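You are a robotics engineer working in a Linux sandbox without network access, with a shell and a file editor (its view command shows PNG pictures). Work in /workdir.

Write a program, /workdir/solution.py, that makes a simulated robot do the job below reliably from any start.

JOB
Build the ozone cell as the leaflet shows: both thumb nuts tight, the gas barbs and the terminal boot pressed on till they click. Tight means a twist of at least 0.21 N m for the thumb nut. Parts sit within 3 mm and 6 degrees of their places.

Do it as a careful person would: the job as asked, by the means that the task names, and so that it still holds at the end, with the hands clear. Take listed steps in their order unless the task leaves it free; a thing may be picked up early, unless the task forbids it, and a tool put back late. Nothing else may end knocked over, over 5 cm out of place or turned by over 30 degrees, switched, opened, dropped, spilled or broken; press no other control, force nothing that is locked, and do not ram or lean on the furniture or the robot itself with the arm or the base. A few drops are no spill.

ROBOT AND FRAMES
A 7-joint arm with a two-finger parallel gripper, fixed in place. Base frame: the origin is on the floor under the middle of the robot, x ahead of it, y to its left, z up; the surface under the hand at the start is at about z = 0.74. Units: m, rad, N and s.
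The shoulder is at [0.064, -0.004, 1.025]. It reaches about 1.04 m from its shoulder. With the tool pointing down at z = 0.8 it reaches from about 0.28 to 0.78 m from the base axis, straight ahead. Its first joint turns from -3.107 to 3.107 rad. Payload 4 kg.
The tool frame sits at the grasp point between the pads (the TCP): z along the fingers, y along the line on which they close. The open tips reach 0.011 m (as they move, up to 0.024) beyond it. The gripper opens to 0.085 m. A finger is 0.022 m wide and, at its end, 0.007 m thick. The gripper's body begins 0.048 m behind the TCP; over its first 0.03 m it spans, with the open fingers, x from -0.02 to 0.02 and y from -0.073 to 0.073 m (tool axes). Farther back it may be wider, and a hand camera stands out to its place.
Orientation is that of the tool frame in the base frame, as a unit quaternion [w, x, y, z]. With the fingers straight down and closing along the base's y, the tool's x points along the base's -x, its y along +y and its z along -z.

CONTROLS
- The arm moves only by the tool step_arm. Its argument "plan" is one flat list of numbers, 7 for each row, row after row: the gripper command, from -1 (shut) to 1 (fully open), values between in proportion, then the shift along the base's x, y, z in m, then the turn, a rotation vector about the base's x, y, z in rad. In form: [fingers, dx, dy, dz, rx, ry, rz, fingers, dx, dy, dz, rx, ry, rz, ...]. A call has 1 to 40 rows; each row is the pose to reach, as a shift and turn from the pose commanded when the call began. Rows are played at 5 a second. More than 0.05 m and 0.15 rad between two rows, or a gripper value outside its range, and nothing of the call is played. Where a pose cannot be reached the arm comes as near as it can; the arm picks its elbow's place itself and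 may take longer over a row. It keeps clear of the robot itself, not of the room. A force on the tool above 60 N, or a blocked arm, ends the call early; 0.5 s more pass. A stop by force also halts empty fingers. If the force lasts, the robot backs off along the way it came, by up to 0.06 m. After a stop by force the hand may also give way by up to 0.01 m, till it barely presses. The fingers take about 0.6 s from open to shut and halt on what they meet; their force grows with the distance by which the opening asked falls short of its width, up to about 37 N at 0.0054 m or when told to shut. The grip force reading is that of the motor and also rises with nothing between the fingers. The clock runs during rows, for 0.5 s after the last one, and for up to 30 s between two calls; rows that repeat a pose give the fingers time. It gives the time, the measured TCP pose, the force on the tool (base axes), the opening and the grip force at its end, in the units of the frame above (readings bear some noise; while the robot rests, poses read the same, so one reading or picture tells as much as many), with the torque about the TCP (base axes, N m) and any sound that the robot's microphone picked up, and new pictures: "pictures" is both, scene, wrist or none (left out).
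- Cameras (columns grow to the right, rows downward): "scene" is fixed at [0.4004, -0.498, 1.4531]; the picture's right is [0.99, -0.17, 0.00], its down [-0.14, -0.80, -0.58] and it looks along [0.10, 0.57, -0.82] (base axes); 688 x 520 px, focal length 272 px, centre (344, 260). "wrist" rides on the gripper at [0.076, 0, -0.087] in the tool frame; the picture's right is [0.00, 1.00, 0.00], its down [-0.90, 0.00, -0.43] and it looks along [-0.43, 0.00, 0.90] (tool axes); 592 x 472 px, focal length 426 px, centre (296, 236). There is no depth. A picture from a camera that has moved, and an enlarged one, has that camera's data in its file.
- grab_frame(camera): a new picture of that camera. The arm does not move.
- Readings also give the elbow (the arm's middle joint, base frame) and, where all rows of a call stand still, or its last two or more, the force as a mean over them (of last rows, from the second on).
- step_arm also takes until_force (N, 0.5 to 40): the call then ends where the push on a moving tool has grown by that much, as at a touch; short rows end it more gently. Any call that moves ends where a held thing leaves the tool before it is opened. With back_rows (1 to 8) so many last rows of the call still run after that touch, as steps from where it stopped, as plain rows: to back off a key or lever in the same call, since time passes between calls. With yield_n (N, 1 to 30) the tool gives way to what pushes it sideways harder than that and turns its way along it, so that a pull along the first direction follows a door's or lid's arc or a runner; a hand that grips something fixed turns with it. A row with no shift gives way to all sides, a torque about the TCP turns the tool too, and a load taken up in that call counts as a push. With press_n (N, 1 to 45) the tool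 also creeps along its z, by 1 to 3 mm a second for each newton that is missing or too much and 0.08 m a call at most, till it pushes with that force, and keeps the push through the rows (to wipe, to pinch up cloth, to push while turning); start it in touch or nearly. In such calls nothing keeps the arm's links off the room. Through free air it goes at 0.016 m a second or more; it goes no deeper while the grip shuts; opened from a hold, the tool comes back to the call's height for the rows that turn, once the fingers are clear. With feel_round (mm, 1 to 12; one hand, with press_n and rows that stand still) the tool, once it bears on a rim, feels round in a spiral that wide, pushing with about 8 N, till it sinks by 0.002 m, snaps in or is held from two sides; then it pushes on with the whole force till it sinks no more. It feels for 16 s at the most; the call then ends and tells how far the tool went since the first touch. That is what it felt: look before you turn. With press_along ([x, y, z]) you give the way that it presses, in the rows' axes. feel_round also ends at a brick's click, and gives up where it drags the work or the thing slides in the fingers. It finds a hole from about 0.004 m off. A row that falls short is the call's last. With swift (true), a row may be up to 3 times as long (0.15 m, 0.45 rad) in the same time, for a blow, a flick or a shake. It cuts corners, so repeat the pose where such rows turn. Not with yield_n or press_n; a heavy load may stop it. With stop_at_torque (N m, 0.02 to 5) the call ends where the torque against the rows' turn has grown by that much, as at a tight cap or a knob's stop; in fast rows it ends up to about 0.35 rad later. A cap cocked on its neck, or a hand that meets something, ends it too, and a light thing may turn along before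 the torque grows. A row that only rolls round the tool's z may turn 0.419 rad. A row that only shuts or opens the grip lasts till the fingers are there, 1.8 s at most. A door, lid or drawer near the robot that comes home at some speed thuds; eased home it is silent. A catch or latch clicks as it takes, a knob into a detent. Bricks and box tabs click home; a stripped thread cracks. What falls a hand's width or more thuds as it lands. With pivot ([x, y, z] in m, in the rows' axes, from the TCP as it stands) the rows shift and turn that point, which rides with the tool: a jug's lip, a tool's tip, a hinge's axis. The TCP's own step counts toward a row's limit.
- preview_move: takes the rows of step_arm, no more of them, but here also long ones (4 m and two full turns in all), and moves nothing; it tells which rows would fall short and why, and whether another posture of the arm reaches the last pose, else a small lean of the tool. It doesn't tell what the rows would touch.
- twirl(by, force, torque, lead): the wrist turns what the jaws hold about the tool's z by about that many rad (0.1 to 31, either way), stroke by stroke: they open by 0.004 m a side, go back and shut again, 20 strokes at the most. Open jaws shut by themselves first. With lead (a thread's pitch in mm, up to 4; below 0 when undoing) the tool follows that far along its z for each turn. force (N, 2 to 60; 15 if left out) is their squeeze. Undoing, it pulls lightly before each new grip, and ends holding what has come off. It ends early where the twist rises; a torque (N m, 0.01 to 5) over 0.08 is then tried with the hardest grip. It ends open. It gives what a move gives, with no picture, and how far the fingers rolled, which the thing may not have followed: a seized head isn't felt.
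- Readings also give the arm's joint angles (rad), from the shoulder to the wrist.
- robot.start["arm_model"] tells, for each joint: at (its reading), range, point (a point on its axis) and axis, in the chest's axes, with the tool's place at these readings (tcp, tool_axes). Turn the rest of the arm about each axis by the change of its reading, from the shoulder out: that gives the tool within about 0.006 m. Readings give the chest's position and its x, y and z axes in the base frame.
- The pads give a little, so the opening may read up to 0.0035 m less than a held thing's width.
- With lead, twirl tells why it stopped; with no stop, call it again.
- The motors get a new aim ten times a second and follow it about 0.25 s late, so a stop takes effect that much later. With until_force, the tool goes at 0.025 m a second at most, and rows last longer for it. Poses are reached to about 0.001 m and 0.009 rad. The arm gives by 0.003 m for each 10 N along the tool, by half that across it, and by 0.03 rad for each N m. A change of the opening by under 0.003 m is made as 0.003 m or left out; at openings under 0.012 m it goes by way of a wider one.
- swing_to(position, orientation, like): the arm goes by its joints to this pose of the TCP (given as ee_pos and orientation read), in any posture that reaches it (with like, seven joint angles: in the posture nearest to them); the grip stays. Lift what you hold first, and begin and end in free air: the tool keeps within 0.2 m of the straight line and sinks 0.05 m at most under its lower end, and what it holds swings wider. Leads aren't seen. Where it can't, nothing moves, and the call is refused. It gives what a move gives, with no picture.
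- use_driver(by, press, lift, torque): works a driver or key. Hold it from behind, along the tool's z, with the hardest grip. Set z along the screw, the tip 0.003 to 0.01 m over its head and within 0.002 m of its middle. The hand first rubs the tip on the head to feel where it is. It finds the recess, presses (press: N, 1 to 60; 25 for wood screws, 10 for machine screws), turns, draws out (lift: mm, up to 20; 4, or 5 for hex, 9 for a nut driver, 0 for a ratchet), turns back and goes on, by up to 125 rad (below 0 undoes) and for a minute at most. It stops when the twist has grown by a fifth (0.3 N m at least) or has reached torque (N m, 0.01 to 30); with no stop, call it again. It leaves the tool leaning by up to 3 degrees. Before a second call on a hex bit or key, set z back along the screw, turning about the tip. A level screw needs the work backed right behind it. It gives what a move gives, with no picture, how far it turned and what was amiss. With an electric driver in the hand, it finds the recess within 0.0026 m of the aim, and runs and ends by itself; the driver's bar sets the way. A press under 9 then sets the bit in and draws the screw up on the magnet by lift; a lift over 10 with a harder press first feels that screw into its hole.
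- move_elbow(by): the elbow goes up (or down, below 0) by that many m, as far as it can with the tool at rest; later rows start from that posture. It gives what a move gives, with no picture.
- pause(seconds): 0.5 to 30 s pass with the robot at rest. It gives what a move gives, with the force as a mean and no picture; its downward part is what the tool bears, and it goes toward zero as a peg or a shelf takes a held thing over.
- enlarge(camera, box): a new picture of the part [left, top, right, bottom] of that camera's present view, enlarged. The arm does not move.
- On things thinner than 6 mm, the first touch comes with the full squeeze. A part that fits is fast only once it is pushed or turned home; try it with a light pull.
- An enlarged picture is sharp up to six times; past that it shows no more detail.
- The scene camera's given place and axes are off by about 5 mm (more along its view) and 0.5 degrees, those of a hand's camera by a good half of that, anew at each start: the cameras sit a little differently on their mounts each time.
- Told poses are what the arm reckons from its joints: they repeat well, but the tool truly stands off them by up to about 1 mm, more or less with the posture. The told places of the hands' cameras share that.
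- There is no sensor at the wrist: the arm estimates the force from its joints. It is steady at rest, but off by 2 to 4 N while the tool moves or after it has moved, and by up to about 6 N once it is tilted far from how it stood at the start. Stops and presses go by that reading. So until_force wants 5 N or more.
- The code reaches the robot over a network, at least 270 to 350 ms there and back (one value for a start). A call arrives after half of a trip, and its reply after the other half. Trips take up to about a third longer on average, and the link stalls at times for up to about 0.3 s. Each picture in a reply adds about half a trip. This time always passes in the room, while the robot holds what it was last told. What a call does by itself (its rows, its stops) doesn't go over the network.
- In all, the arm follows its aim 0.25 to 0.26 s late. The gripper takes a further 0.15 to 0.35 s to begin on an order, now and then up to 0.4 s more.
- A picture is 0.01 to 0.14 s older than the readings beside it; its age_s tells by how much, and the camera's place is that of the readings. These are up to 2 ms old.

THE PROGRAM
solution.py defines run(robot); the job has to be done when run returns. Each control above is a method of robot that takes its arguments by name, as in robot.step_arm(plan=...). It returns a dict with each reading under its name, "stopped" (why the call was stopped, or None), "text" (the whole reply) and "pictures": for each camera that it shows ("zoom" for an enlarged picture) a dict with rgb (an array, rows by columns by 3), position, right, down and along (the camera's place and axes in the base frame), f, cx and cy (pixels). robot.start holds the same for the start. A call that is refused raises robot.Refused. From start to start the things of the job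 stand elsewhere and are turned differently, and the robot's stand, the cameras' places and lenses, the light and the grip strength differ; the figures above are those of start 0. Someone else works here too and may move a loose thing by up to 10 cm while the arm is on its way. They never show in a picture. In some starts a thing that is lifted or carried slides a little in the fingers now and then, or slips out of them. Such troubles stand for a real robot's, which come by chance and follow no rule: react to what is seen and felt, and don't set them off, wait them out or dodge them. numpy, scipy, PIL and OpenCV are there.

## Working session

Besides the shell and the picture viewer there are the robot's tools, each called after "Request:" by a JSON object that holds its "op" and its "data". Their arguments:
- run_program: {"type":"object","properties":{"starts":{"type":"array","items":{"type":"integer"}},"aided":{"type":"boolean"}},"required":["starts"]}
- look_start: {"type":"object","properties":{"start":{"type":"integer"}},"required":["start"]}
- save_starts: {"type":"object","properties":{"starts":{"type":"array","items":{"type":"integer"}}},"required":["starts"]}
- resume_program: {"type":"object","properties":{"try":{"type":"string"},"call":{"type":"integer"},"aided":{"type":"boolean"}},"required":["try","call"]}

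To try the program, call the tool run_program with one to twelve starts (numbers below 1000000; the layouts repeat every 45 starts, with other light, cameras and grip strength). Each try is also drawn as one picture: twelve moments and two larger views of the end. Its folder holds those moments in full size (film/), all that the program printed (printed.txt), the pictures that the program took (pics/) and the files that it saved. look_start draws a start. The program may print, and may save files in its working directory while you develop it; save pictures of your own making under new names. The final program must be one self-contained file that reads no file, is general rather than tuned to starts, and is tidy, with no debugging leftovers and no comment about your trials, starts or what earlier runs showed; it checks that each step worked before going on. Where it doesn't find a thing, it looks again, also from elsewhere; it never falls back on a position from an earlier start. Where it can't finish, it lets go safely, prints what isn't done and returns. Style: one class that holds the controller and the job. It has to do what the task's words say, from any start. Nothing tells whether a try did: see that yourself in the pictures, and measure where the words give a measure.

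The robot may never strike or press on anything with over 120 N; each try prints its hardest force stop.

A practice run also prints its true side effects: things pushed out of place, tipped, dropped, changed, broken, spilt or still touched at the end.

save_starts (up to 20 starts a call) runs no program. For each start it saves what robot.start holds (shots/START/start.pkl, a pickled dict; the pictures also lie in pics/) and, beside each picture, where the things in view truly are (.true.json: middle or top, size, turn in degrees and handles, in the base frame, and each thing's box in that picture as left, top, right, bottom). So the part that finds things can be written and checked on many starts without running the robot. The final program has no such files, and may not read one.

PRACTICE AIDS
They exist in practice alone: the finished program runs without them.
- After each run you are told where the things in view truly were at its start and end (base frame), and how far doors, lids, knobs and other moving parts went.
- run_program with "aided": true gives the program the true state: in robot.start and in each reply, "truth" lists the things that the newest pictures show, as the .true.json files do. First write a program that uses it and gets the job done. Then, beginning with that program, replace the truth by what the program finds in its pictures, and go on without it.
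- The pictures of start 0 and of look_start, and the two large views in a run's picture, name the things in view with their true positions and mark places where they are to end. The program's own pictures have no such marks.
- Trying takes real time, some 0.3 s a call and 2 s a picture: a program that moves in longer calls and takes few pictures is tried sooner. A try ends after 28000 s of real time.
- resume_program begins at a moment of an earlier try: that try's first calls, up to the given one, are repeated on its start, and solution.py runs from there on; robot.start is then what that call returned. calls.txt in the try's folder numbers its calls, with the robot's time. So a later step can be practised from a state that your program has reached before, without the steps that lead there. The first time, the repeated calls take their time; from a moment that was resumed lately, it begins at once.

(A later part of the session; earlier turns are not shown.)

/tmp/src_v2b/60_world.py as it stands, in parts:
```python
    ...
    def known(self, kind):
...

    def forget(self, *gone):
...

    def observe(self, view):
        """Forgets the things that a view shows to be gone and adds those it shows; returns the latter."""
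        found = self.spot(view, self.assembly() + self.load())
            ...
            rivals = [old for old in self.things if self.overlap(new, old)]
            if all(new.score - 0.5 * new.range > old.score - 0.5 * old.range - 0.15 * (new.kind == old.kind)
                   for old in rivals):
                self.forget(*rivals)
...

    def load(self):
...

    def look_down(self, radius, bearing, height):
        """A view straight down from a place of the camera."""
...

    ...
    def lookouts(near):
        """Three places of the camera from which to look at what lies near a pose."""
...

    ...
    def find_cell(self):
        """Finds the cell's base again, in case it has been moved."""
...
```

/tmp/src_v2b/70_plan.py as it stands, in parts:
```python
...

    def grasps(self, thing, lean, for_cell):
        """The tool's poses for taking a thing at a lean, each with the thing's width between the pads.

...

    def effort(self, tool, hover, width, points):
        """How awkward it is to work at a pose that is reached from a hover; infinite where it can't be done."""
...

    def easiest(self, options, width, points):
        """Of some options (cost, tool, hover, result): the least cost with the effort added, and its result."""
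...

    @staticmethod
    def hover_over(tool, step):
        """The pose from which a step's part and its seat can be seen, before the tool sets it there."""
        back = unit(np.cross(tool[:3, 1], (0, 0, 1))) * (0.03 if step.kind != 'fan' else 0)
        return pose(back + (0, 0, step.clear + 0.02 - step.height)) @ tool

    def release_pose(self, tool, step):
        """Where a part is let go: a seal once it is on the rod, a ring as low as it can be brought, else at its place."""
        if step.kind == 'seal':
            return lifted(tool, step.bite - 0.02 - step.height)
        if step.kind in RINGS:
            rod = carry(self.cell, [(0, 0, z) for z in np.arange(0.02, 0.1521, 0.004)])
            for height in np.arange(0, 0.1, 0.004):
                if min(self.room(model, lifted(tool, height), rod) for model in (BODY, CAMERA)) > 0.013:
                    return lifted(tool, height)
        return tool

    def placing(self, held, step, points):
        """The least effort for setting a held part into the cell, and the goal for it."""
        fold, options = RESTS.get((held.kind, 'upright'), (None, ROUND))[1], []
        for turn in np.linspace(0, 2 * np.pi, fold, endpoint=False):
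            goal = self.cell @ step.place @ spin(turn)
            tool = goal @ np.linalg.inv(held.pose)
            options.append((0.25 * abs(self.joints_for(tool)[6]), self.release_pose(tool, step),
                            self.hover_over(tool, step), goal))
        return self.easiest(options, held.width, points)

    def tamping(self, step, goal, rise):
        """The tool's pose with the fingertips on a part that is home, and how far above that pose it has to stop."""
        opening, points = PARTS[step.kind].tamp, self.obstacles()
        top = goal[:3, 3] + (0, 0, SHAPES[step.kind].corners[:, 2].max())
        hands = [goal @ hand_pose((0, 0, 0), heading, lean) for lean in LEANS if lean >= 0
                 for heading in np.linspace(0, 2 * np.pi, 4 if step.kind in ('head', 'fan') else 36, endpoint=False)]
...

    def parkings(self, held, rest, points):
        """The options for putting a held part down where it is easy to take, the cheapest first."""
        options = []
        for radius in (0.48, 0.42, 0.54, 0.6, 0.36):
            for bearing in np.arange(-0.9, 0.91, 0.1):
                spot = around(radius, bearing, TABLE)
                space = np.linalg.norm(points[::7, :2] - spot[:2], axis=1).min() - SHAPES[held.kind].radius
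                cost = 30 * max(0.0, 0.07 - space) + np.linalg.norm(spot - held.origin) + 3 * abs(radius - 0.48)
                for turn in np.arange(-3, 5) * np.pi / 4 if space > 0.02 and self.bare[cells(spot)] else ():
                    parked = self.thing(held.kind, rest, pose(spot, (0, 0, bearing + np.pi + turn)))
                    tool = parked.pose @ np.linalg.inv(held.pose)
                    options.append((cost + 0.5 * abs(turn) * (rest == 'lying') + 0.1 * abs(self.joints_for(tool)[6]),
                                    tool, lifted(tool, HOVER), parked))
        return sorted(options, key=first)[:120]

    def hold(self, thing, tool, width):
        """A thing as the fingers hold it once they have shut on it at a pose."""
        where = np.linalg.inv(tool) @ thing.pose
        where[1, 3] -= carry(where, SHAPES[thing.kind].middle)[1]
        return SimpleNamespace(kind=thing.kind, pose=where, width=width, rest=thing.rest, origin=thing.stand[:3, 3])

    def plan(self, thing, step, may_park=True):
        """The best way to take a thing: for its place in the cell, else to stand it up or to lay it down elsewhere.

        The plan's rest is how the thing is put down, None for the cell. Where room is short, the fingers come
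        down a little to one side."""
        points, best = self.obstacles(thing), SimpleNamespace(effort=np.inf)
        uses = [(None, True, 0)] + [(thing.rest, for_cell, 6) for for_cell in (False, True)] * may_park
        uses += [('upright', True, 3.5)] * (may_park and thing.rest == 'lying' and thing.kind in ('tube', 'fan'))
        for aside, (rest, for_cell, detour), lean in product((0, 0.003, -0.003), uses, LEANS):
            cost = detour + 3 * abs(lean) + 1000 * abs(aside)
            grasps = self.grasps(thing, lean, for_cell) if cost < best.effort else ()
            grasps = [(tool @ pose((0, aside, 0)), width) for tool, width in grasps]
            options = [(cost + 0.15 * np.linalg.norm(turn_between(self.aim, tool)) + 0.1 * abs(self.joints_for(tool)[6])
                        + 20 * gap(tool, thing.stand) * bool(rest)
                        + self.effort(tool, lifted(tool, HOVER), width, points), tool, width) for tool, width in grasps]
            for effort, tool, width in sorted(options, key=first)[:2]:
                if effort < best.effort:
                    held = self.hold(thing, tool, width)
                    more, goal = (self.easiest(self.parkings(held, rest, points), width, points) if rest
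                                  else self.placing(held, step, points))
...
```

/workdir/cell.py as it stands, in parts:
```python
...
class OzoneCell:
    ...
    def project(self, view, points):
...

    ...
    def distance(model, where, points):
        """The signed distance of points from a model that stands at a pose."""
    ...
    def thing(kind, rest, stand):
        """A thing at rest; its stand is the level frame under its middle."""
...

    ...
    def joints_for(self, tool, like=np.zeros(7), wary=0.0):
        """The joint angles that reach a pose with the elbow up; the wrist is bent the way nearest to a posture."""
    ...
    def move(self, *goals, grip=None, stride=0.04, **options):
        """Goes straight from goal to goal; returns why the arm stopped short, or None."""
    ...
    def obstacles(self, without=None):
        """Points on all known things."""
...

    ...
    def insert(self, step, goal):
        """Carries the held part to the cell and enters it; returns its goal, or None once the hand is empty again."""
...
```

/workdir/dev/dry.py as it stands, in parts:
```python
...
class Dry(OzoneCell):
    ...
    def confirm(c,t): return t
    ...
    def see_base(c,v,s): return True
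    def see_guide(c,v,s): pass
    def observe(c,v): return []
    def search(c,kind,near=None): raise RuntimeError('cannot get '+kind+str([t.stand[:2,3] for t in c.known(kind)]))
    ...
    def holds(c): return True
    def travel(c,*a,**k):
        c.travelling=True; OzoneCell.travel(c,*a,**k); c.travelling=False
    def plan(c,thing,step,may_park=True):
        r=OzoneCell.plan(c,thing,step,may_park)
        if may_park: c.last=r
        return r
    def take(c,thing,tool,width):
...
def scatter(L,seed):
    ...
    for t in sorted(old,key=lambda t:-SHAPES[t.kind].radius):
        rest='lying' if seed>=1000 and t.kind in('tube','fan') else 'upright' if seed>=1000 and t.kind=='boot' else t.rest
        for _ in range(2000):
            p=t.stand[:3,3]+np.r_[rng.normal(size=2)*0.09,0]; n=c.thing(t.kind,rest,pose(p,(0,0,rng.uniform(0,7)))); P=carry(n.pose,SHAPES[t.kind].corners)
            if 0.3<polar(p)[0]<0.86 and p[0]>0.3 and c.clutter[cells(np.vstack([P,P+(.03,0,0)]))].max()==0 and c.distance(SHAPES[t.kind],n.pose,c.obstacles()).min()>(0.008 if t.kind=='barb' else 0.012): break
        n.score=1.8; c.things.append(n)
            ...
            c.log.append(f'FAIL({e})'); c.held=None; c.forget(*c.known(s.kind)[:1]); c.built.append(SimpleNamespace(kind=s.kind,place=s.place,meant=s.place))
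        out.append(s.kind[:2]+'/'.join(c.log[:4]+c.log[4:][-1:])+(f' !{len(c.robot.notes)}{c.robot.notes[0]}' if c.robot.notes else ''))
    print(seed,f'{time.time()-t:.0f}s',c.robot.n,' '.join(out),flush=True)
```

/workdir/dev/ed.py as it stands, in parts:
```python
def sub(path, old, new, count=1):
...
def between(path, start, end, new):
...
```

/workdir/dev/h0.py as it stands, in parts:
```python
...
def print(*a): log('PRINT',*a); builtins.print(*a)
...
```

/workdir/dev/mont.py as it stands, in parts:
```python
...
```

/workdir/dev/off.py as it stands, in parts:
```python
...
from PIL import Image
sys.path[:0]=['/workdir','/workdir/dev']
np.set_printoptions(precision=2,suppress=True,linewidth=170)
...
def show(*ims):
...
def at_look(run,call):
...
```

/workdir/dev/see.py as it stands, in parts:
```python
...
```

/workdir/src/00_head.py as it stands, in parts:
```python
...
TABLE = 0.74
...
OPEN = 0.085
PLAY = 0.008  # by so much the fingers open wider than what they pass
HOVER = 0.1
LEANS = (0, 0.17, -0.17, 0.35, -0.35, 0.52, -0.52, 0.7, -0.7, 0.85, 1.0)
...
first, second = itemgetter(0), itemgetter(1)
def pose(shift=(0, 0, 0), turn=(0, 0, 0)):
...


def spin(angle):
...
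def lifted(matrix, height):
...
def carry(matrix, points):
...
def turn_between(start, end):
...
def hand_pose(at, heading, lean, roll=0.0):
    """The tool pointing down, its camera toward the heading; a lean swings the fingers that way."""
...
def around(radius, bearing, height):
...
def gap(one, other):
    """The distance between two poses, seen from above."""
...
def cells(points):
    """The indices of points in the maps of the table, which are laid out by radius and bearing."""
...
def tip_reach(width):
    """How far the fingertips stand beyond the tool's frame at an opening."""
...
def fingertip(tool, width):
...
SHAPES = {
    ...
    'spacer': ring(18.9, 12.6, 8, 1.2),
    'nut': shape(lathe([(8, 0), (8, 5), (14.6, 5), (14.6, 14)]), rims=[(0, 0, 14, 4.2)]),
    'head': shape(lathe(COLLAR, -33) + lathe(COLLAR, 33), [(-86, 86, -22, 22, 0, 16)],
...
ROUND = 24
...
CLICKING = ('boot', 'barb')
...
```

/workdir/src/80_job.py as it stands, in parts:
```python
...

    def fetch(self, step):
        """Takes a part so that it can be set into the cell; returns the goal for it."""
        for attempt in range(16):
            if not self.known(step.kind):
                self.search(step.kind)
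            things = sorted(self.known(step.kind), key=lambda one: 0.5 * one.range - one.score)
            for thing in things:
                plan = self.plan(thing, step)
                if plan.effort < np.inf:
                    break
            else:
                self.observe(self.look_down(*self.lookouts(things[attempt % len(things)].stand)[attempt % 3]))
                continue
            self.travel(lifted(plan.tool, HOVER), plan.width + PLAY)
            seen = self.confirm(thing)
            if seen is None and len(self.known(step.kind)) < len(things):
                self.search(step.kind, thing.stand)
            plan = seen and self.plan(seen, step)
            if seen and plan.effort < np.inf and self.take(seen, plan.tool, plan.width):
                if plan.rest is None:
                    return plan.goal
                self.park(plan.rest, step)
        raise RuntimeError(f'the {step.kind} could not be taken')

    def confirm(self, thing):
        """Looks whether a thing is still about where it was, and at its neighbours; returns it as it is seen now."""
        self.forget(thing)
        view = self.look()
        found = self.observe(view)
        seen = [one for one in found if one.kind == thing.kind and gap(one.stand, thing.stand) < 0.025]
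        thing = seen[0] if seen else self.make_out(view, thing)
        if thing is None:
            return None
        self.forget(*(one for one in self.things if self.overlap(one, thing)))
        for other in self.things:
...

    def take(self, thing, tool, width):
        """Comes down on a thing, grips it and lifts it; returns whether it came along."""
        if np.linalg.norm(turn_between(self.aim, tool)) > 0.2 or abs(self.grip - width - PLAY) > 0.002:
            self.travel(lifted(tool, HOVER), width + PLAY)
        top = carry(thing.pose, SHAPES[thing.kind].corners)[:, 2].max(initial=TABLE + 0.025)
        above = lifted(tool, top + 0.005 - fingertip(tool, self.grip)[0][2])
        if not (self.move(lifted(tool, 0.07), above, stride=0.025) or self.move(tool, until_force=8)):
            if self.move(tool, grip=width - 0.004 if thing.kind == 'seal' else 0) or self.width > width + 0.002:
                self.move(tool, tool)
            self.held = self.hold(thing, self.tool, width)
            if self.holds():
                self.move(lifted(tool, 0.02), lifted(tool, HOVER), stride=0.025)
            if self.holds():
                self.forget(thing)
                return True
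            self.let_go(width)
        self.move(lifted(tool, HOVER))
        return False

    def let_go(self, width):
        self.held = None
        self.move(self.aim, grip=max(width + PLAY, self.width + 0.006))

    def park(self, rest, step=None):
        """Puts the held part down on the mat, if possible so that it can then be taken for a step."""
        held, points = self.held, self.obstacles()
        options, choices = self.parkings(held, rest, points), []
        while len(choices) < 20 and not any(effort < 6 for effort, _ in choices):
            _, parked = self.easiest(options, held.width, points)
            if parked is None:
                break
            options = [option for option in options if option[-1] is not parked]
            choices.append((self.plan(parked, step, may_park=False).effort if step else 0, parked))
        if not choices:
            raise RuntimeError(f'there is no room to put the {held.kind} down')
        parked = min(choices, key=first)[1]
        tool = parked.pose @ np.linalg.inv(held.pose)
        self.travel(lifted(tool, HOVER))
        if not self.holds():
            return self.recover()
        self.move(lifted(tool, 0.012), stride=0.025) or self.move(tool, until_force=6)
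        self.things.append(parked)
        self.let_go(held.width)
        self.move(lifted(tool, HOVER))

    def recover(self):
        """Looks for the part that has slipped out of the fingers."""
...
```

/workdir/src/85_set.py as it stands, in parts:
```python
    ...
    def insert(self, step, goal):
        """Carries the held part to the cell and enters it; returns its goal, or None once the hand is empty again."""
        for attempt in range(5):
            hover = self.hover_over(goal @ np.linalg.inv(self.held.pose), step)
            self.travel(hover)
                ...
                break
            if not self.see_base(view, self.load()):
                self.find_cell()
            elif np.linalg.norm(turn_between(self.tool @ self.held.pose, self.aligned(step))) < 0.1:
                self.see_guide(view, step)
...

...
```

```bash
cd /workdir; grep -v '^      ' runs/027_start18/log.txt | sed -n '/==== step 15/,$p' | cut -c1-200 | grep -v 'swing_to\|grab_frame\|^observe  -> ()\|^scan.*()' | head -60; tail -5 runs/027_start18/log.txt | cut -c1-200; cat runs/027_start18/printed.txt; grep -n 'boot' runs/027_start18/log.txt | grep -v seek | cut -c1-260 | head -20
```

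```text
==== step 15 boot
== saved step15 at call 570
   #571 step_arm 1r  t 1457.3 [629.9 -29.  956.4] F [-1.  0. -4.] w 0.0847 0.1   
observe  -> (block/u[ 639. -320.]s1.57) 0.2s
observe  -> (block/u[ 645. -321.]s1.70) 0.1s
observe  -> (barb/l[ 355. -195.]s1.63 block/u[ 639. -321.]s1.61) 0.2s
observe  -> (block/u[ 640. -321.]s1.61 fan/u[ 492. -366.]s1.57 barb/l[ 355. -197.]s1.47 barb/l[ 405. -265.]s1.44) 0.3s
observe  -> (fan/u[ 493. -366.]s1.81 block/u[ 645. -322.]s1.59 barb/l[ 355. -197.]s1.59 barb/l[ 405. -266.]s1.53) 0.3s
observe  -> (block/u[ 641. -322.]s1.70 fan/u[ 494. -367.]s1.56 barb/l[ 357. -197.]s1.55 barb/l[ 406. -266.]s1.51) 0.3s
scan (view boot) -> (boot/l[ 615. -366.]s1.35) 1.4s
search (boot) -> None 13.8s
plan (boot/l[ 615. -366.]s1.35 boot) -> plan(1.82 rest=None lean=27) 0.1s
   #594 step_arm 1r  t 1508.4 [ 361.8 -526.8 1068.9] F [ 0. -2. -1.] w 0.028 0.1   
observe  -> (block/u[ 639. -321.]s1.69) 0.2s
confirm (boot/l[ 615. -366.]s1.35) -> None 0.4s
   #597 step_arm 1r  t 1518.8 [ 599.3 -362.4  891.4] F [-1. -1. -2.] w 0.0851 0.1   
observe  -> (fan/u[ 492. -366.]s1.82 block/u[ 640. -321.]s1.73) 0.2s
observe  -> (block/u[ 639. -320.]s1.60) 0.2s
observe  -> (block/u[ 640. -321.]s1.68 barb/l[ 404. -265.]s1.43) 0.3s
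observe  -> (fan/u[ 493. -366.]s1.63) 0.2s
observe  -> (block/u[ 645. -320.]s1.69) 0.1s
observe  -> (block/u[ 639. -320.]s1.64 barb/l[ 355. -194.]s1.54) 0.2s
observe  -> (block/u[ 639. -321.]s1.65 barb/l[ 404. -265.]s1.58 fan/u[ 492. -366.]s1.51 barb/l[ 355. -197.]s1.49) 0.3s
observe  -> (fan/u[ 493. -366.]s1.82 block/u[ 645. -321.]s1.60 barb/l[ 405. -266.]s1.59 barb/l[ 356. -197.]s1.58) 0.2s
observe  -> (block/u[ 641. -322.]s1.72 fan/u[ 493. -367.]s1.54 barb/l[ 405. -267.]s1.52 barb/l[ 356. -198.]s1.47) 0.2s
scan (view boot) -> (boot/l[ 617. -366.]s1.53) 1.2s
search (boot T[ 615.1 -366.   767.2]) -> None 19.4s
plan (boot/l[ 617. -366.]s1.53 boot) -> plan(6.79 rest=lying lean=25) 0.5s
   #626 step_arm 1r  t 1591.0 [ 361.3 -527.  1068.5] F [-2. -0. -1.] w 0.0364 0.0   
observe  -> (block/u[ 645. -321.]s1.52) 0.2s
confirm (boot/l[ 617. -366.]s1.53) -> None 0.5s
   #629 step_arm 1r  t 1596.7 [ 606.1 -362.   891. ] F [ 2. -1. -3.] w 0.0851 0.0   
observe  -> (fan/u[ 492. -366.]s1.84 block/u[ 640. -321.]s1.73) 0.1s
observe  -> (block/u[ 639. -320.]s1.57) 0.1s
observe  -> (block/u[ 639. -321.]s1.70 barb/l[ 403. -266.]s1.58) 0.3s
observe  -> (fan/u[ 493. -366.]s1.64) 0.2s
observe  -> (block/u[ 645. -321.]s1.69) 0.1s
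observe  -> (block/u[ 638. -320.]s1.58 barb/l[ 355. -195.]s1.52) 0.2s
observe  -> (block/u[ 640. -321.]s1.64 fan/u[ 492. -366.]s1.53 barb/l[ 404. -266.]s1.51 barb/l[ 355. -197.]s1.50) 0.3s
observe  -> (fan/u[ 493. -366.]s1.82 block/u[ 645. -322.]s1.58 barb/l[ 356. -197.]s1.56 barb/l[ 406. -266.]s1.47) 0.2s
observe  -> (block/u[ 641. -322.]s1.71 fan/u[ 494. -367.]s1.57 barb/l[ 356. -197.]s1.49 barb/l[ 406. -266.]s1.43) 0.3s
observe  -> (fan/u[ 493. -366.]s1.65 block/u[ 646. -321.]s1.62 barb/l[ 405. -266.]s1.50) 0.2s
observe  -> (block/u[ 639. -321.]s1.73 fan/u[ 492. -366.]s1.56 barb/l[ 405. -266.]s1.49) 0.3s
observe  -> (block/u[ 645. -321.]s1.71) 0.1s
observe  -> (barb/l[ 402. -265.]s1.38) 0.1s
observe  -> (barb/l[ 355. -196.]s1.63 barb/l[ 404. -266.]s1.56 fan/u[ 492. -366.]s1.53) 0.2s
observe  -> (barb/l[ 405. -266.]s1.71 fan/u[ 492. -367.]s1.67 barb/l[ 355. -197.]s1.63) 0.2s
observe  -> (fan/u[ 493. -367.]s1.69 barb/l[ 405. -267.]s1.52) 0.2s
PRINT The cell is not finished, as no boot is to be seen. Not done: boot, barb, barb, fan.
      seek ['boot'] d [-1.32  0.4   1.37 -2.47  4.9  -0.8 ] 0.45
scan (view boot) -> () 1.3s
PRINT The cell is not finished, as no boot is to be seen. Not done: boot, barb, barb, fan.
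   #688 swing_to   t 1715.4 [ 267.7 -361.3 1188.3] F [ 0. -1. -3.] w 0.0851 0.0   
   #689 grab_frame
The cell is not finished, as no boot is to be seen. Not done: boot, barb, barb, fan.
30:observe  -> (seal/u[565. 377.]s1.83 seal/u[427. -92.]s1.82 nut/u[ 738. -300.]s1.79 boot/l[ 545. -267.]s1.76 spacer/u[674. 168.]s1.70 spacer/u[507. -71.]s1.67 spacer/u[649. 355.]s1.66 disc/u[410.  13.]s1.65 disc/u[402. 154.]s1.65 spacer/u[718. 280.]s1.62 blo
31:observe  -> (tube/u[ 617. -469.]s1.90 seal/u[427. -93.]s1.86 nut/u[ 740. -300.]s1.71 boot/l[ 546. -267.]s1.69 nut/u[ 493. -234.]s1.69 spacer/u[508. -70.]s1.67 block/u[ 639. -321.]s1.65 disc/u[410.  12.]s1.64 spacer/u[675. 169.]s1.62 barb/l[ 356. -196.]s1.60
32:observe  -> (tube/u[ 617. -470.]s1.84 seal/u[427. -94.]s1.81 fan/u[ 493. -367.]s1.79 nut/u[ 493. -235.]s1.73 boot/l[ 547. -268.]s1.71 disc/u[411.  11.]s1.59 barb/l[ 403. -266.]s1.58 barb/l[ 355. -195.]s1.55 block/u[ 643. -322.]s1.53 nut/u[ 740. -301.]s1.53)
39:observe  -> (seal/u[427. -93.]s1.82 spacer/u[507. -71.]s1.78 boot/l[ 544. -268.]s1.64 disc/u[514.  75.]s1.62) 0.6s
40:observe  -> (nut/u[ 738. -300.]s1.81 nut/u[ 492. -234.]s1.76 spacer/u[507. -71.]s1.72 disc/u[409.  12.]s1.68 boot/l[ 544. -268.]s1.57 barb/l[ 354. -195.]s1.40) 0.5s
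42:observe  -> (nut/u[ 737. -300.]s1.81 boot/l[ 544. -267.]s1.70 nut/u[ 491. -234.]s1.69) 0.4s
75:observe  -> (seal/u[ 527. -103.]s1.92 boot/l[ 545. -267.]s1.75 nut/u[ 738. -300.]s1.75 spacer/u[674. 168.]s1.69 spacer/u[506. -70.]s1.67 disc/u[410.  12.]s1.66 block/u[ 638. -321.]s1.55 barb/l[ 355. -196.]s1.53) 0.5s
161:observe  -> (nut/u[ 743. -303.]s1.66 nut/u[ 493. -235.]s1.62 boot/l[ 546. -268.]s1.61 block/u[ 638. -321.]s1.60 spacer/u[506. -70.]s1.56 barb/l[ 404. -265.]s1.45) 0.3s
295:observe  -> (boot/l[ 545. -267.]s1.78 nut/u[ 742. -302.]s1.76 spacer/u[502. -55.]s1.64 spacer/u[674. 168.]s1.63 barb/l[ 355. -196.]s1.54 block/u[ 639. -321.]s1.42) 0.4s
404:observe  -> (nut/u[ 741. -302.]s1.81 spacer/u[620.  78.]s1.65 boot/l[ 545. -268.]s1.64) 0.3s
483:observe  -> (nut/u[ 742. -302.]s1.77 boot/l[ 545. -268.]s1.72 spacer/u[621.  78.]s1.62) 0.3s
638:observe  -> (nut/u[ 492. -234.]s1.79 disc/u[490. 124.]s1.70 boot/l[ 545. -267.]s1.60 spacer/u[649. 355.]s1.55 disc/u[572.  -3.]s1.48 barb/l[ 403. -265.]s1.46) 0.3s
796:observe  -> (seal/u[609.  41.]s1.96 boot/l[ 544. -267.]s1.66) 0.2s
1355:==== step 15 boot
1377:scan (view boot) -> () 1.4s
1397:scan (view boot) -> () 1.4s
1417:scan (view boot) -> () 1.5s
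1421:scan (view boot) -> () 0.0s
1425:scan (view boot) -> () 0.0s
1445:scan (view boot) -> () 0.3s
```

View /workdir/runs/027_start18/film.png

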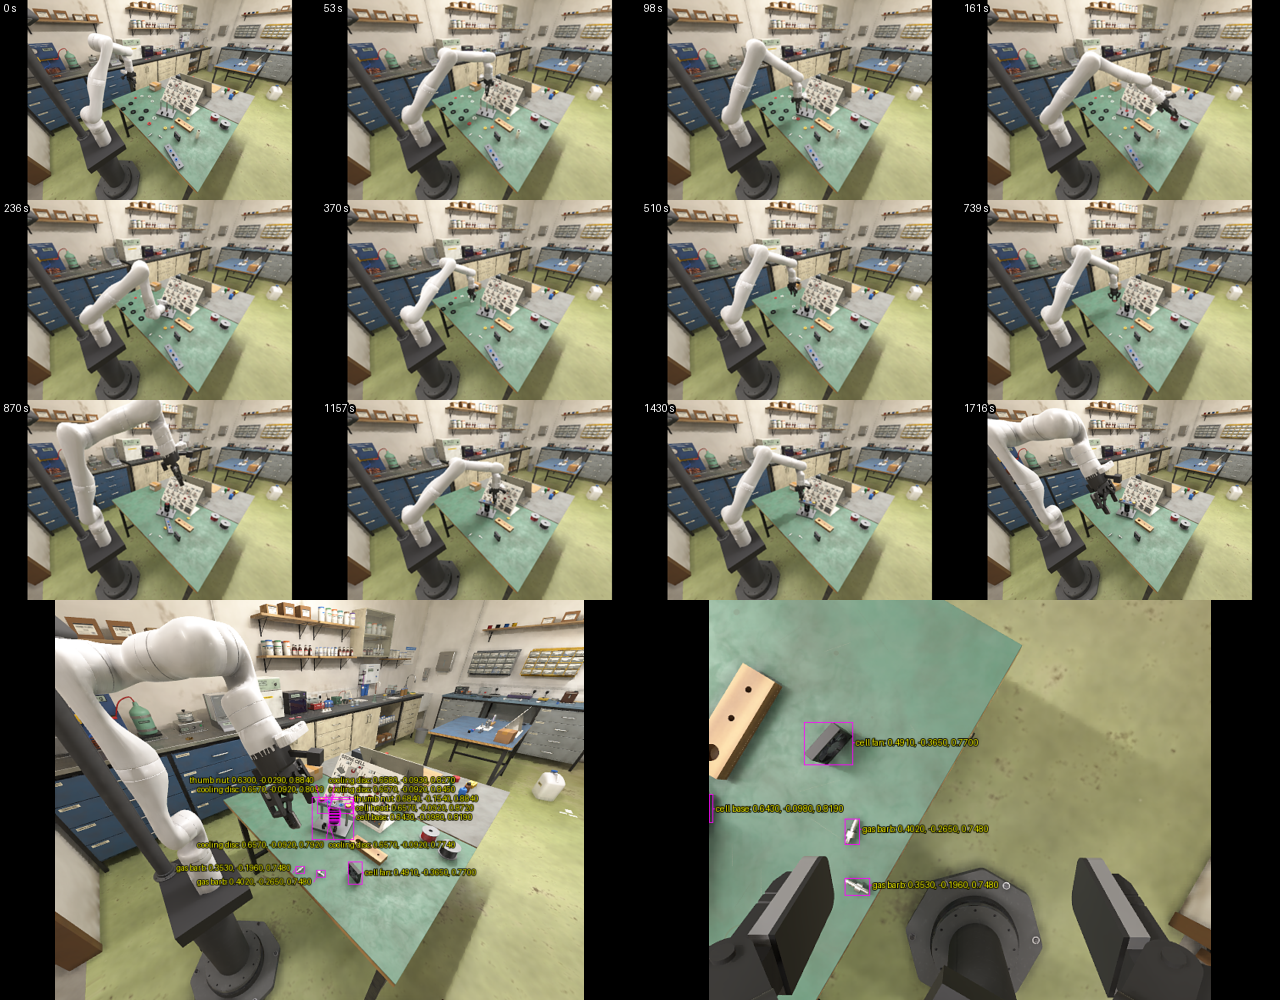

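```bash
cd /workdir; grep -v '^      ' runs/027_start18/log.txt | sed -n '/==== step 11/,/==== step 13/p' | cut -c1-220 | grep -v 'swing_to\|step_arm\|^observe  -> ()\|^scan.*()' | head -70
```

```text
==== step 11 seal
== saved step11 at call 352
plan (seal/u[563. 377.]s1.83 seal) -> plan(0.09 rest=None lean=0) 0.2s
   #355 grab_frame
observe  -> (seal/u[563. 376.]s1.85) 0.0s
confirm (seal/u[563. 377.]s1.83) -> seal/u[563. 376.]s1.85 0.1s
plan (seal/u[563. 376.]s1.85 seal) -> plan(0.07 rest=None lean=0) 0.2s
take (seal/u[563. 376.]s1.85 T[562.6 376.3 764.6] 0.034) -> False 0.0s
plan (seal/u[563. 376.]s1.85 seal) -> plan(0.07 rest=None lean=0) 0.2s
   #363 grab_frame
observe  -> (seal/u[564. 375.]s1.86) 0.0s
confirm (seal/u[563. 376.]s1.85) -> seal/u[564. 375.]s1.86 0.1s
plan (seal/u[564. 375.]s1.86 seal) -> plan(0.07 rest=None lean=0) 0.2s
take (seal/u[564. 375.]s1.86 T[563.7 375.3 764.6] 0.034) -> True 0.0s
DROP seal f 0.77 at T[613.7  20.4 899.8] cell T[657.4 -92.3 740.1]
   #373 grab_frame
TRUTH tube seal [0.607, 0.041, 0.744] tilt 0 [0.74, 0.748]
observe  -> (seal/u[609.  41.]s1.96 boot/l[ 544. -267.]s1.66) 0.2s
search (seal T[613.2  20.4 924.9]) -> None 0.2s
recover () -> None 0.2s
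plan (seal/u[609.  41.]s1.96 seal) -> plan(0.27 rest=None lean=0) 0.1s
   #376 grab_frame
observe  -> (seal/u[608.  41.]s1.84) 0.0s
confirm (seal/u[609.  41.]s1.96) -> seal/u[608.  41.]s1.84 0.1s
plan (seal/u[608.  41.]s1.84 seal) -> plan(0.11 rest=None lean=0) 0.1s
take (seal/u[608.  41.]s1.84 T[608.2  40.9 764.6] 0.034) -> True 0.0s
   #384 grab_frame
see_held (view) -> True 0.1s
see_base (view [1]) -> True 0.1s
enter (seal T[657.4 -92.3 852. ] ([0. 0.] [-0.  0.] [0. 0.] [-0.  0.] [-0. -0.] [0. 0.] [ 0. -0.])) -> T[657.4 -92.3 852. ] 0.0s
insert (seal T[657.4 -92.2 852.1]) -> T[657.4 -92.3 852. ] 0.3s
   #392 grab_frame
see_base (view [1]) -> True 0.1s
rise (seal T[ -0.  -0. 112.] T[657.5 -92.  876.9]) -> 0.0151 0.4s
tamping (seal T[657.2 -92.2 852.1] 0.0151) -> (T[657.2 -92.1 883.8] 0) 0.2s
push (T[657.2 -92.1 883.8] 42) -> None 0.1s
tamp (seal T[657.2 -92.1 883.8] 0.0151 0 42) -> 0.00103 0.1s
secure (seal T[657.4 -92.3 852. ]) -> T[ -0.  -0. 112.] 0.8s
install (seal) -> None 2.6s
==== step 12 head
== saved step12 at call 410
plan (head/u[ 367. -438.]s1.79 head) -> plan(0.60 rest=None lean=0) 0.1s
   #413 grab_frame
observe  -> (head/u[ 366. -438.]s1.83) 0.2s
confirm (head/u[ 367. -438.]s1.79) -> head/u[ 366. -438.]s1.83 0.2s
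plan (head/u[ 366. -438.]s1.83 head) -> plan(0.34 rest=None lean=0) 0.0s
take (head/u[ 366. -438.]s1.83 T[ 365.8 -438.   764.5] 0.044) -> True 0.0s
DROP head f 0.67 at T[ 552.2 -188.2  891.9] cell T[657.2 -92.3 740.1]
   #423 grab_frame
TRUTH cell head [0.534, -0.234, 0.756] tilt 16 [0.74, 0.772]
observe  -> (nut/u[ 743. -302.]s1.70 nut/u[ 495. -236.]s1.60 head/u[ 538. -236.]s1.57 block/u[ 643. -321.]s1.55 barb/l[ 355. -197.]s1.47) 0.3s
   #425 grab_frame
observe  -> (nut/u[ 742. -301.]s1.72 block/u[ 639. -320.]s1.58) 0.2s
   #427 grab_frame
observe  -> (block/u[ 645. -321.]s1.66 head/u[ 535. -236.]s1.43 barb/l[ 403. -265.]s1.30) 0.2s
   #429 grab_frame
   #431 grab_frame
observe  -> (fan/u[ 492. -366.]s1.68 head/u[ 538. -235.]s1.58 barb/l[ 404. -266.]s1.56 nut/u[ 495. -235.]s1.52 block/u[ 643. -321.]s1.45 nut/u[ 743. -303.]s1.43) 0.3s
   #433 grab_frame
observe  -> (nut/u[ 743. -302.]s1.73 block/u[ 646. -321.]s1.72 nut/u[ 494. -234.]s1.41) 0.3s
   #435 grab_frame
   #437 grab_frame
   #439 grab_frame
   #441 grab_frame
observe  -> (nut/u[ 742. -301.]s1.78 block/u[ 639. -320.]s1.61 barb/l[ 355. -195.]s1.43) 0.3s
   #443 grab_frame
observe  -> (head/u[ 537. -236.]s1.66 nut/u[ 743. -302.]s1.65 block/u[ 640. -321.]s1.64 nut/u[ 495. -236.]s1.62 fan/u[ 492. -366.]s1.52 barb/l[ 355. -197.]s1.50 barb/l[ 404. -266.]s1.41) 0.3s
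   #445 grab_frame
observe  -> (fan/u[ 493. -366.]s1.83 head/u[ 538. -235.]s1.73 block/u[ 645. -322.]s1.60 barb/l[ 355. -197.]s1.59 nut/u[ 744. -303.]s1.52 barb/l[ 405. -266.]s1.49) 0.4s
search (head T[ 552.1 -188.9  916.4]) -> None 24.5s
```

```bash
cd /workdir; for d in runs/025* runs/026*; do echo -n "$d: "; awk '/^==== step/{s=$3" "$4} /^recover/{printf "[rec %s] ", s} /^search/{printf "[search %s] ", s} /^park/{printf "[park %s] ", s} /^find_cell/{printf "[fc %s] ", s} /^take.*False/{printf "[take- %s] ", s} /^enter.*None/{printf "[noenter %s] ", s}' $d/log.txt; echo; done; grep -h -o 'stopped.\{0,80\}\|left the tool.\{0,40\}\|slip.\{0,60\}' runs/026*/log.txt | sort | uniq -c | sort -rn | head
```

```text
runs/025_start0: [take- 10 disc] [search 10 disc] [take- 11 seal] [take- 11 seal] [search 11 seal] [take- 11 seal] 
runs/025_start1: [take- 15 boot] [search 15 boot] [park 17 barb] [search 17 barb] 
runs/025_start12: [fc 0 seal] [search 0 seal] [fc 0 seal] 
runs/025_start15: [fc 15 boot] 
runs/025_start3: [take- 5 spacer] [search 5 spacer] 
runs/025_start4: 
runs/025_start5: 
runs/025_start8: [search 12 head] [rec 12 head] [fc 15 boot] [park 16 barb] [search 17 barb] [search 17 barb] [search 17 barb] [search 17 barb] [search 17 barb] [search 17 barb] [search 17 barb] [search 17 barb] [park 17 barb] 
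runs/026_start10: [take- 4 disc] 
runs/026_start12: [search 8 disc] [rec 8 disc] [take- 12 head] [park 15 boot] [noenter 16 barb] [fc 16 barb] 
runs/026_start2: [take- 4 disc] [search 14 nut] [rec 14 nut] [search 14 nut] [rec 14 nut] [search 14 nut] [search 14 nut] [search 14 nut] [search 14 nut] 
runs/026_start4: 
runs/026_start5: [noenter 16 barb] 
runs/026_start6: 
runs/026_start7: [park 16 barb] 
runs/026_start9: [take- 2 disc] [fc 15 boot] 
     34 stopped in row 1: FORCE;  
      7 stopped in row 1: the held thing left the tool; the commanded pose is now the measured 
      3 left the tool; the commanded pose is now the measured
      2 stopped in row 5: the held thing left the tool; the commanded pose is now the measured 
      1 stopped in row 3: FORCE;  
      1 stopped in row 2: FORCE;  
```

```bash
cd /workdir; cat dev/ed.py; cp -r src /tmp/src_v2c; cat > /tmp/e1.py <<'EOF'
import sys; sys.path.insert(0,'/workdir/dev')
from ed import *
sub('00_head.py', """rims=[(0, 0, 14, 4.2)]),""", """rims=[(0, 0, 14, 4.2), (0, 0, 0, 4.6)]),""")
between('70_plan.py', "    def grasps(self", "    def effort(self", '''    @staticmethod
    def lie(thing, frame):
        """A thing's pose in a frame: of those that look the same, the one whose top points most along x."""
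        resting, fold = RESTS[thing.kind, thing.rest]
        turns = np.linspace(0, 2 * np.pi, fold, endpoint=False) if thing.rest == 'lying' else [0]
        return max((np.linalg.inv(frame) @ thing.stand @ spin(turn) @ resting for turn in turns), key=itemgetter((0, 2)))

    def grasps(self, thing, lean, for_cell):
        """The tool's poses for taking a thing at a lean, each with the thing's width between the pads.

        For the cell, a part is held by its upper end and must be fit to be stood up with the camera above it."""
        handling, fold = PARTS[thing.kind], RESTS[thing.kind, thing.rest][1]
        hand = hand_pose((0, 0, 0), 0, lean)
        for turn in np.linspace(0, 2 * np.pi, max(fold, 4), endpoint=False):
            stand = thing.stand @ spin(turn)
            lie = self.lie(thing, stand)
            length, width, height = np.ptp(carry(lie, SHAPES[thing.kind].corners), axis=0)
            crosswise = abs(lie[1, 2]) > 0.5 or abs(width - handling.width) > 0.008
            if width + PLAY > OPEN or for_cell and crosswise:
                continue
            width = handling.width if for_cell or fold == ROUND else width
            low, high, bearing = fingertip(hand, width)
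            level = (handling.cover if thing.rest == 'upright' else max(0.0016, height / 2 - 0.013)) - low[2]
            if not for_cell or thing.rest == 'upright':
                shifts = np.array([0] if for_cell or fold == ROUND else [0, 1, -1]) * max(0.007, length / 4) - bearing[0]
            elif hand[:3, 2] @ lie[:3, 2] < 0.01 and hand[:3, 0] @ lie[:3, 2] > 0:
                shifts = [lie[0, 3] + handling.cover - min(low[0], high[0])]
            else:
                shifts = []
            yield from ((stand @ pose((shift, 0, level)) @ hand, width) for shift in shifts)

''')
between('70_plan.py', "    def parkings(self", None, '''    def parkings(self, held, rest, points):
        """The options for putting a held part down where it is easy to take, the cheapest first."""
        resting, options = RESTS[held.kind, rest][0], []
        rolls = np.arctan2(*held.pose[1, :2]) + np.array([0, np.pi]) if held.rest == 'inverted' != rest else [0]
        hand = min((resting @ spin(roll) @ np.linalg.inv(held.pose) for roll in rolls), key=itemgetter((2, 2)))
        hand = lifted(hand, max(0.0, 0.0015 - fingertip(hand, held.width)[0][2]))
        for radius in (0.48, 0.42, 0.54, 0.6, 0.36):
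            for bearing in np.arange(-0.9, 0.91, 0.1):
                spot = around(radius, bearing, TABLE)
                space = np.linalg.norm(points[::7, :2] - spot[:2], axis=1).min() - SHAPES[held.kind].radius
                cost = 30 * max(0.0, 0.07 - space) + np.linalg.norm(spot - held.origin) + 3 * abs(radius - 0.48)
                for turn in np.arange(-3, 5) * np.pi / 4 if space > 0.02 and self.bare[cells(spot)] else ():
                    parked = self.thing(held.kind, rest, pose(spot, (0, 0, bearing + np.pi + turn)))
                    tool = parked.stand @ hand
                    options.append((cost + 0.5 * abs(turn) * (rest == 'lying') + 0.1 * abs(self.joints_for(tool)[6]),
                                    tool, lifted(tool, HOVER), (tool, parked)))
        return sorted(options, key=first)[:160]

    def hold(self, thing, tool, width):
        """A thing as the fingers hold it once they have shut on it at a pose."""
        where = self.lie(thing, tool)
        where[1, 3] -= carry(where, SHAPES[thing.kind].middle)[1]
        return SimpleNamespace(kind=thing.kind, pose=where, width=width, rest=thing.rest, origin=thing.stand[:3, 3])

    def plan(self, thing, step, may_shift=True):
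        """The best way to take a thing: for a step's place in the cell or to turn it up for that, else to shift it.

        The plan's rest is how the thing is put down, None for the cell. Where room is short, the fingers come
        down a little to one side."""
        points, best = self.obstacles(thing), SimpleNamespace(effort=np.inf)
        onward = None if thing.kind in CLICKING else {'inverted': 'lying', 'lying': 'upright'}.get(thing.rest)
        uses = [(onward, thing.rest != 'inverted', 0)] if step else []
        uses += [(thing.rest, for_cell, 8 if onward else 6) for for_cell in (False, True)] * may_shift
        for aside, (rest, for_cell, detour), lean in product((0, 0.003, -0.003), uses, LEANS):
            cost = detour + 3 * abs(lean) + 1000 * abs(aside)
            grasps = self.grasps(thing, lean, for_cell) if cost < best.effort else ()
            grasps = [(tool @ pose((0, aside, 0)), width) for tool, width in grasps]
            options = [(cost + 0.15 * np.linalg.norm(turn_between(self.aim, tool)) + 0.1 * abs(self.joints_for(tool)[6])
                        + 20 * gap(tool, thing.stand) * (rest == thing.rest)
                        + self.effort(tool, lifted(tool, HOVER), width, points), tool, width) for tool, width in grasps]
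            for effort, tool, width in sorted(options, key=first)[:2]:
                if effort < best.effort:
                    held = self.hold(thing, tool, width)
                    more, goal = (self.easiest(self.parkings(held, rest, points), width, points) if rest
                                  else self.placing(held, step, points))
                    if effort + more < best.effort:
                        best = SimpleNamespace(effort=effort + more, tool=tool, width=width, goal=goal, rest=rest)
        return best
''')
EOF
python3 - <<'EOF'
import re
s=open('/workdir/dev/ed.py').read(); print(s)
EOF
```

```text
def sub(path, old, new, count=1):
    path='/workdir/src/'+path; s=open(path).read()
    assert s.count(old)>=1, (path, old)
    open(path,'w').write(s.replace(old,new,count))
def between(path, start, end, new):
    path='/workdir/src/'+path; s=open(path).read(); i=s.index(start); j=s.index(end,i+1) if end else len(s)
    open(path,'w').write(s[:i]+new+s[j:])
def sub(path, old, new, count=1):
    path='/workdir/src/'+path; s=open(path).read()
    assert s.count(old)>=1, (path, old)
    open(path,'w').write(s.replace(old,new,count))
def between(path, start, end, new):
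    path='/workdir/src/'+path; s=open(path).read(); i=s.index(start); j=s.index(end,i+1) if end else len(s)
    open(path,'w').write(s[:i]+new+s[j:])
```

```bash
cd /workdir; python3 /tmp/e1.py; cat > /tmp/e2.py <<'EOF'
import sys; sys.path.insert(0,'/workdir/dev')
from ed import *
sub('70_plan.py', """np.array([0, np.pi]) if held.rest == 'inverted' != rest else [0]""", """np.array([0, np.pi]) if held.rest != rest else [0]""")
between('80_job.py', "    def fetch(self", "    def confirm(self", '''    def fetch(self, step):
        """Takes a part so that it can be set into the cell; returns the goal for it."""
        for attempt in range(24):
            if not self.known(step.kind):
                self.search(step.kind)
            things = sorted(self.known(step.kind), key=lambda one: 0.5 * one.range - one.score)
            for thing, use in [(one, step) for one in things] + [(one, None) for one in self.neighbours(things[0])]:
                plan = self.plan(thing, use)
                if plan.effort < np.inf:
                    break
            else:
                self.snags = self.snags[:0]
                self.observe(self.look_down(*self.lookouts(things[attempt % len(things)].stand)[attempt % 3]))
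                continue
            self.travel(lifted(plan.tool, HOVER), plan.width + PLAY)
            seen = self.confirm(thing)
            if len(self.known(step.kind)) < len(things):
                self.search(step.kind, thing.stand)
            elif seen:
                plan = self.plan(seen, use)
                if plan.effort < np.inf and self.take(seen, plan.tool, plan.width):
                    if plan.rest is None:
                        return plan.goal
                    self.park(plan.rest, use)
        raise RuntimeError(f'the {step.kind} could not be taken')

    def neighbours(self, thing):
        """The parts that may be in the way of taking a thing, the nearest first."""
        points = carry(thing.pose, SKINS[thing.kind])
        others = [(self.distance(SHAPES[one.kind], one.pose, points).min(), one) for one in self.things
                  if one.kind in PARTS and one is not thing]
        return [one for distance, one in sorted(others, key=first) if distance < 0.04]

''')
between('80_job.py', "    def take(self", "    def let_go(self", '''    def take(self, thing, tool, width):
        """Comes down on a thing, grips it and lifts it; returns whether it came along."""
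        if np.linalg.norm(turn_between(self.aim, tool)) > 0.2 or abs(self.grip - width - PLAY) > 0.002:
            self.travel(lifted(tool, HOVER), width + PLAY)
        top = carry(thing.pose, SHAPES[thing.kind].corners)[:, 2].max(initial=TABLE + 0.025)
        above = lifted(tool, top + 0.005 - fingertip(tool, self.grip)[0][2])
        if self.move(lifted(tool, 0.07), above, stride=0.025) or self.move(tool, until_force=8):
            ends = [(0, side * (self.grip / 2 + 0.006), tip_reach(self.grip)) for side in (-1, 1)]
            self.snags = np.vstack([self.snags, carry(self.tool, ends)])
        else:
            if self.move(tool, grip=width - 0.004 if thing.kind == 'seal' else 0) or self.width > width + 0.002:
                self.move(tool, tool)
            self.held = self.hold(thing, self.tool, width)
            if self.holds():
                self.move(lifted(tool, 0.02), lifted(tool, HOVER), stride=0.025)
            if self.holds():
                self.forget(thing)
                self.snags = self.snags[:0]
                return True
            self.fallen.add(thing.kind)
            self.let_go(width)
        self.move(lifted(tool, HOVER))
        return False

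''')
between('80_job.py', "    def park(self", "    def recover(self", '''    def park(self, rest, step=None):
        """Puts the held part down on the mat, if possible so that it can then be taken for a step."""
        held, points = self.held, self.obstacles()
        options, choices = self.parkings(held, rest, points), []
        while len(choices) < 20 and not any(effort < 6 for effort, _ in choices):
            _, choice = self.easiest(options, held.width, points)
            if choice is None:
                break
            options = [option for option in options if option[-1] is not choice]
            choices.append((self.plan(choice[1], step, may_shift=False).effort if step else 0, choice))
        if not choices:
            raise RuntimeError(f'there is no room to put the {held.kind} down')
        tool, parked = min(choices, key=first)[1]
        self.travel(lifted(tool, HOVER))
        if not self.holds():
            return self.recover()
        self.move(lifted(tool, 0.012), stride=0.025) or self.move(tool, until_force=6)
        self.things.append(parked)
        self.let_go(held.width)
        self.move(lifted(tool, HOVER))

''')
sub('80_job.py', """        self.let_go(held.width)
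        self.search(held.kind, self.tool)""", """        self.let_go(held.width)
        self.fallen.add(held.kind)
        self.search(held.kind, self.tool)""")
sub('85_set.py', """            self.find_cell()
            self.search(step.kind)""", """            self.fallen.add(step.kind)
            self.find_cell()
            self.search(step.kind)""")
sub('85_set.py', """        for attempt in range(5):
            hover =""", """        lost = False
        for attempt in range(5):
            hover =""")
sub('85_set.py', """            if not self.see_base(view, self.load()):
                self.find_cell()""", """            lost = not self.see_base(view, self.load()) and not lost
            if lost:
                self.find_cell()""")
sub('60_world.py', '''    def observe(self, view):
        """Forgets the things that a view shows to be gone and adds those it shows; returns the latter."""''', '''    def observe(self, view, wanted=None):
        """Forgets the things that a view shows to be gone and adds those it shows; returns the latter.

        Where a new and a known thing can't both be there, one of the wanted kind is believed more readily."""''')
sub('60_world.py', """            if all(new.score - 0.5 * new.range > old.score - 0.5 * old.range - 0.15 * (new.kind == old.kind)
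                   for old in rivals):""", """            if all(self.belief(new) + 0.15 * (new.kind == old.kind) + 0.3 * (wanted == new.kind != old.kind)
                   > self.belief(old) for old in rivals):""")
sub('60_world.py', """    def observe(self""", """    @staticmethod
    def belief(thing):
        return thing.score - 0.5 * thing.range

    def observe(self""")
sub('60_world.py', """            self.observe(view)
            if len(self.known(kind)) <= count:""", """            self.observe(view, kind)
            if len(self.known(kind)) <= count:""")
sub('80_job.py', "key=lambda one: 0.5 * one.range - one.score)", "key=self.belief, reverse=True)")
EOF
python3 /tmp/e2.py; ./build.sh; sed -i 's/def plan(c,thing,step,may_park=True):/def plan(c,thing,step,may_shift=True):/; s/r=OzoneCell.plan(c,thing,step,may_park)/r=OzoneCell.plan(c,thing,step,may_shift)/; s/if may_park: c.last=r/if may_shift: c.last=r/; s/def observe(c,v): return/def observe(c,v,w=None): return/' dev/dry.py; python3 - <<'EOF'
s=open('/workdir/dev/dry.py').read()
s=s.replace("""        rest='lying' if seed>=1000 and t.kind in('tube','fan') else 'upright' if seed>=1000 and t.kind=='boot' else t.rest
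""","""        rest='lying' if seed>=1000 and t.kind in('tube','fan') else 'upright' if seed>=1000 and t.kind=='boot' else t.rest
        if seed>=2000 and t.kind=='nut': rest='inverted' if rng.random()<0.7 else 'lying'
        if seed>=2000 and t.kind in ('seal','disc','spacer') and rng.random()<0.3: rest='lying'
""").replace("c.log[:4]+c.log[4:][-1:]","c.log[:5]+c.log[5:][-1:]")
open('/workdir/dev/dry.py','w').write(s)
EOF
export OMP_NUM_THREADS=1; (timeout 550 python3 dev/dry.py 2000 2001 2002 2003 > /tmp/d1.txt 2>&1 &); timeout 550 python3 dev/dry.py 2004 2005 2006 2007 > /tmp/d2.txt 2>&1; sleep 20; cat /tmp/d1.txt /tmp/d2.txt
```

```text
2000 49s 456 se0/T49 tuU0/0 di0 spU30/0 di0 sp0 di10 sp0 diL20e10/0 sp0 diU30/0 !2row[ 0.3  1.   0.   0.6 -0.3  2.  -0.7]->[ 0.3  1.   0.   0.5 -0.3  2.1 -0.7] se0/T0 he0 nuL30/L30/U30/U30/0 nu0 bo0/T0 ba10/T0 baFAIL(cannot get barb[]) faU10/10
2001 48s 506 se0/T49 tuU0/10 di0 sp0 diL0e8/0 sp0 di0 sp0 diL0e8/U30/U30/0 sp0 di0 seU30/0/T0 he0 nuL30/U30/U30/0 nu0 bo0/T0 baL30e8/0/T0 ba10/T0 faU10/10
2002 51s 515 se0/T49 tuU20/10 di10 sp0 di0 sp0 di0 spU30/0 diU30/U30/0 sp0 di0 seL0e9/U30/0/T0 he0 nuL30/L30/U30/U30/0 nu0 bo30/T0 ba10/T0 ba10/T0 faU10/10
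2004 41s 492 se20/T49 tuU0/10 !1row[ 0.8  0.7  0.   0.5  0.   2.1 -0. ]->[ 0.8  0.7  0.   0.5 -0.   2.1 -0. ] diU30e15/0 sp0 di10 sp0 di0 sp0 di0 sp0 di0 se0/T0 he0 nuL10e9/L30/U30/U30/0 nu0 bo10/T0 baL20/L40e9/10/T0 ba10/T0 faU10/10
2005 43s 511 seU30/0/T49 tuU0/10 diL10e10/0 sp0 di0 sp0 di0 sp0 di0 sp0 diU30/0 se0/T0 he0 nuL0e8/L30/U30/U30/0 !2row[-0.5  0.9  0.   0.7 -0.   2.   0. ]->[-0.5  0.9  0.   0.6 -0.   2.1  0. ] nu0 bo20/T0 ba30/T0 baL0/10/T0 faL20e10/U10/10 !2row[-0.6  0.7  0.   0.6  0.   2.   0. ]->[-0.6  0.7  0.   0.5  0.   2.1  0. ]
2006 37s 452 se0/T49 tuU0/10 di10 spU30/0 !2row[ 0.5  0.9  0.   0.5 -0.4  2.  -1. ]->[ 0.5  0.9  0.   0.5 -0.4  2.1 -1. ] di20 sp0 di0 sp0 di0 sp0 di10 se10/T0 he30 nuL30/L10e9/U30/U30/0 nu0 bo0/T0 ba10/T0 ba10/T0 faU10/10
2007 45s 487 se0/T49 tuU0/10 di0 sp20 di0 sp0 di10 spU30/0 diU30/0 sp0 di0 se0/T0 he0 nuL30/L30/U30/U30/0 nu0 bo0/T0 ba10/T0 ba0/T0 faU10/10
```

```bash
cd /workdir; grep -v '^      ' runs/027_start14/log.txt | sed -n '/==== step 11/,$p' | grep 'grab_frame\|TRUTH\|scan.*seal/\|confirm\|DROP' | head -60 | cut -c1-150 | tr '\n' ' ' | sed 's/  */ /g; s/grab_frame//g'; cat > /tmp/v1.py <<'EOF'
import sys; sys.path.insert(0,'/workdir/dev')
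from off import *
ims=[]
for call in map(int,sys.argv[1:]):
    c,v=at_look('027_start14',call); p=c.project(v,np.array([0.496,0.014,0.757])).astype(int)
    x,y=p.clip(70,(522,402)); ims.append(cv2.resize(v.rgb[y-70:y+70,x-70:x+70],None,fx=2.5,fy=2.5,interpolation=cv2.INTER_CUBIC))
show(*ims)
EOF
python3 /tmp/v1.py 291 293 295 297
```

```text
 #280  confirm (seal/u[517. -39.]s1.85) -> seal/u[516. -39.]s1.86 0.1s DROP seal f 0.72 at T[502.4 63.8 936. ] cell T[524.2 110.5 740. ] #291  TRUTH tube seal [0.496, 0.014, 0.757] tilt 90 [0.737, 0.777] TRUTH tube seal [0.525, 0.109, 0.765] tilt 0 [0.761, 0.769] #293  #295  #297  #299  #301  #303  #305  #307  #309  #311  #313  #315  #317  #319  #321  #323  #325  scan (view seal) -> (seal/u[ 856. -277.]s1.39) 1.0s #328  confirm (seal/u[ 856. -277.]s1.39) -> None 0.4s #331  #333  #335  #337  #339  #341  #343  #345  #347  #349  #351  #353  #355  #357  #359  #361  #363  #365  scan (view seal) -> (seal/u[ 865. -286.]s1.35) 1.0s #368  confirm (seal/u[ 865. -286.]s1.35) -> None 0.3s #371  #373  #375  #377  #379  #381  #383  #385  #387  #389  #391  #393  #395  
```

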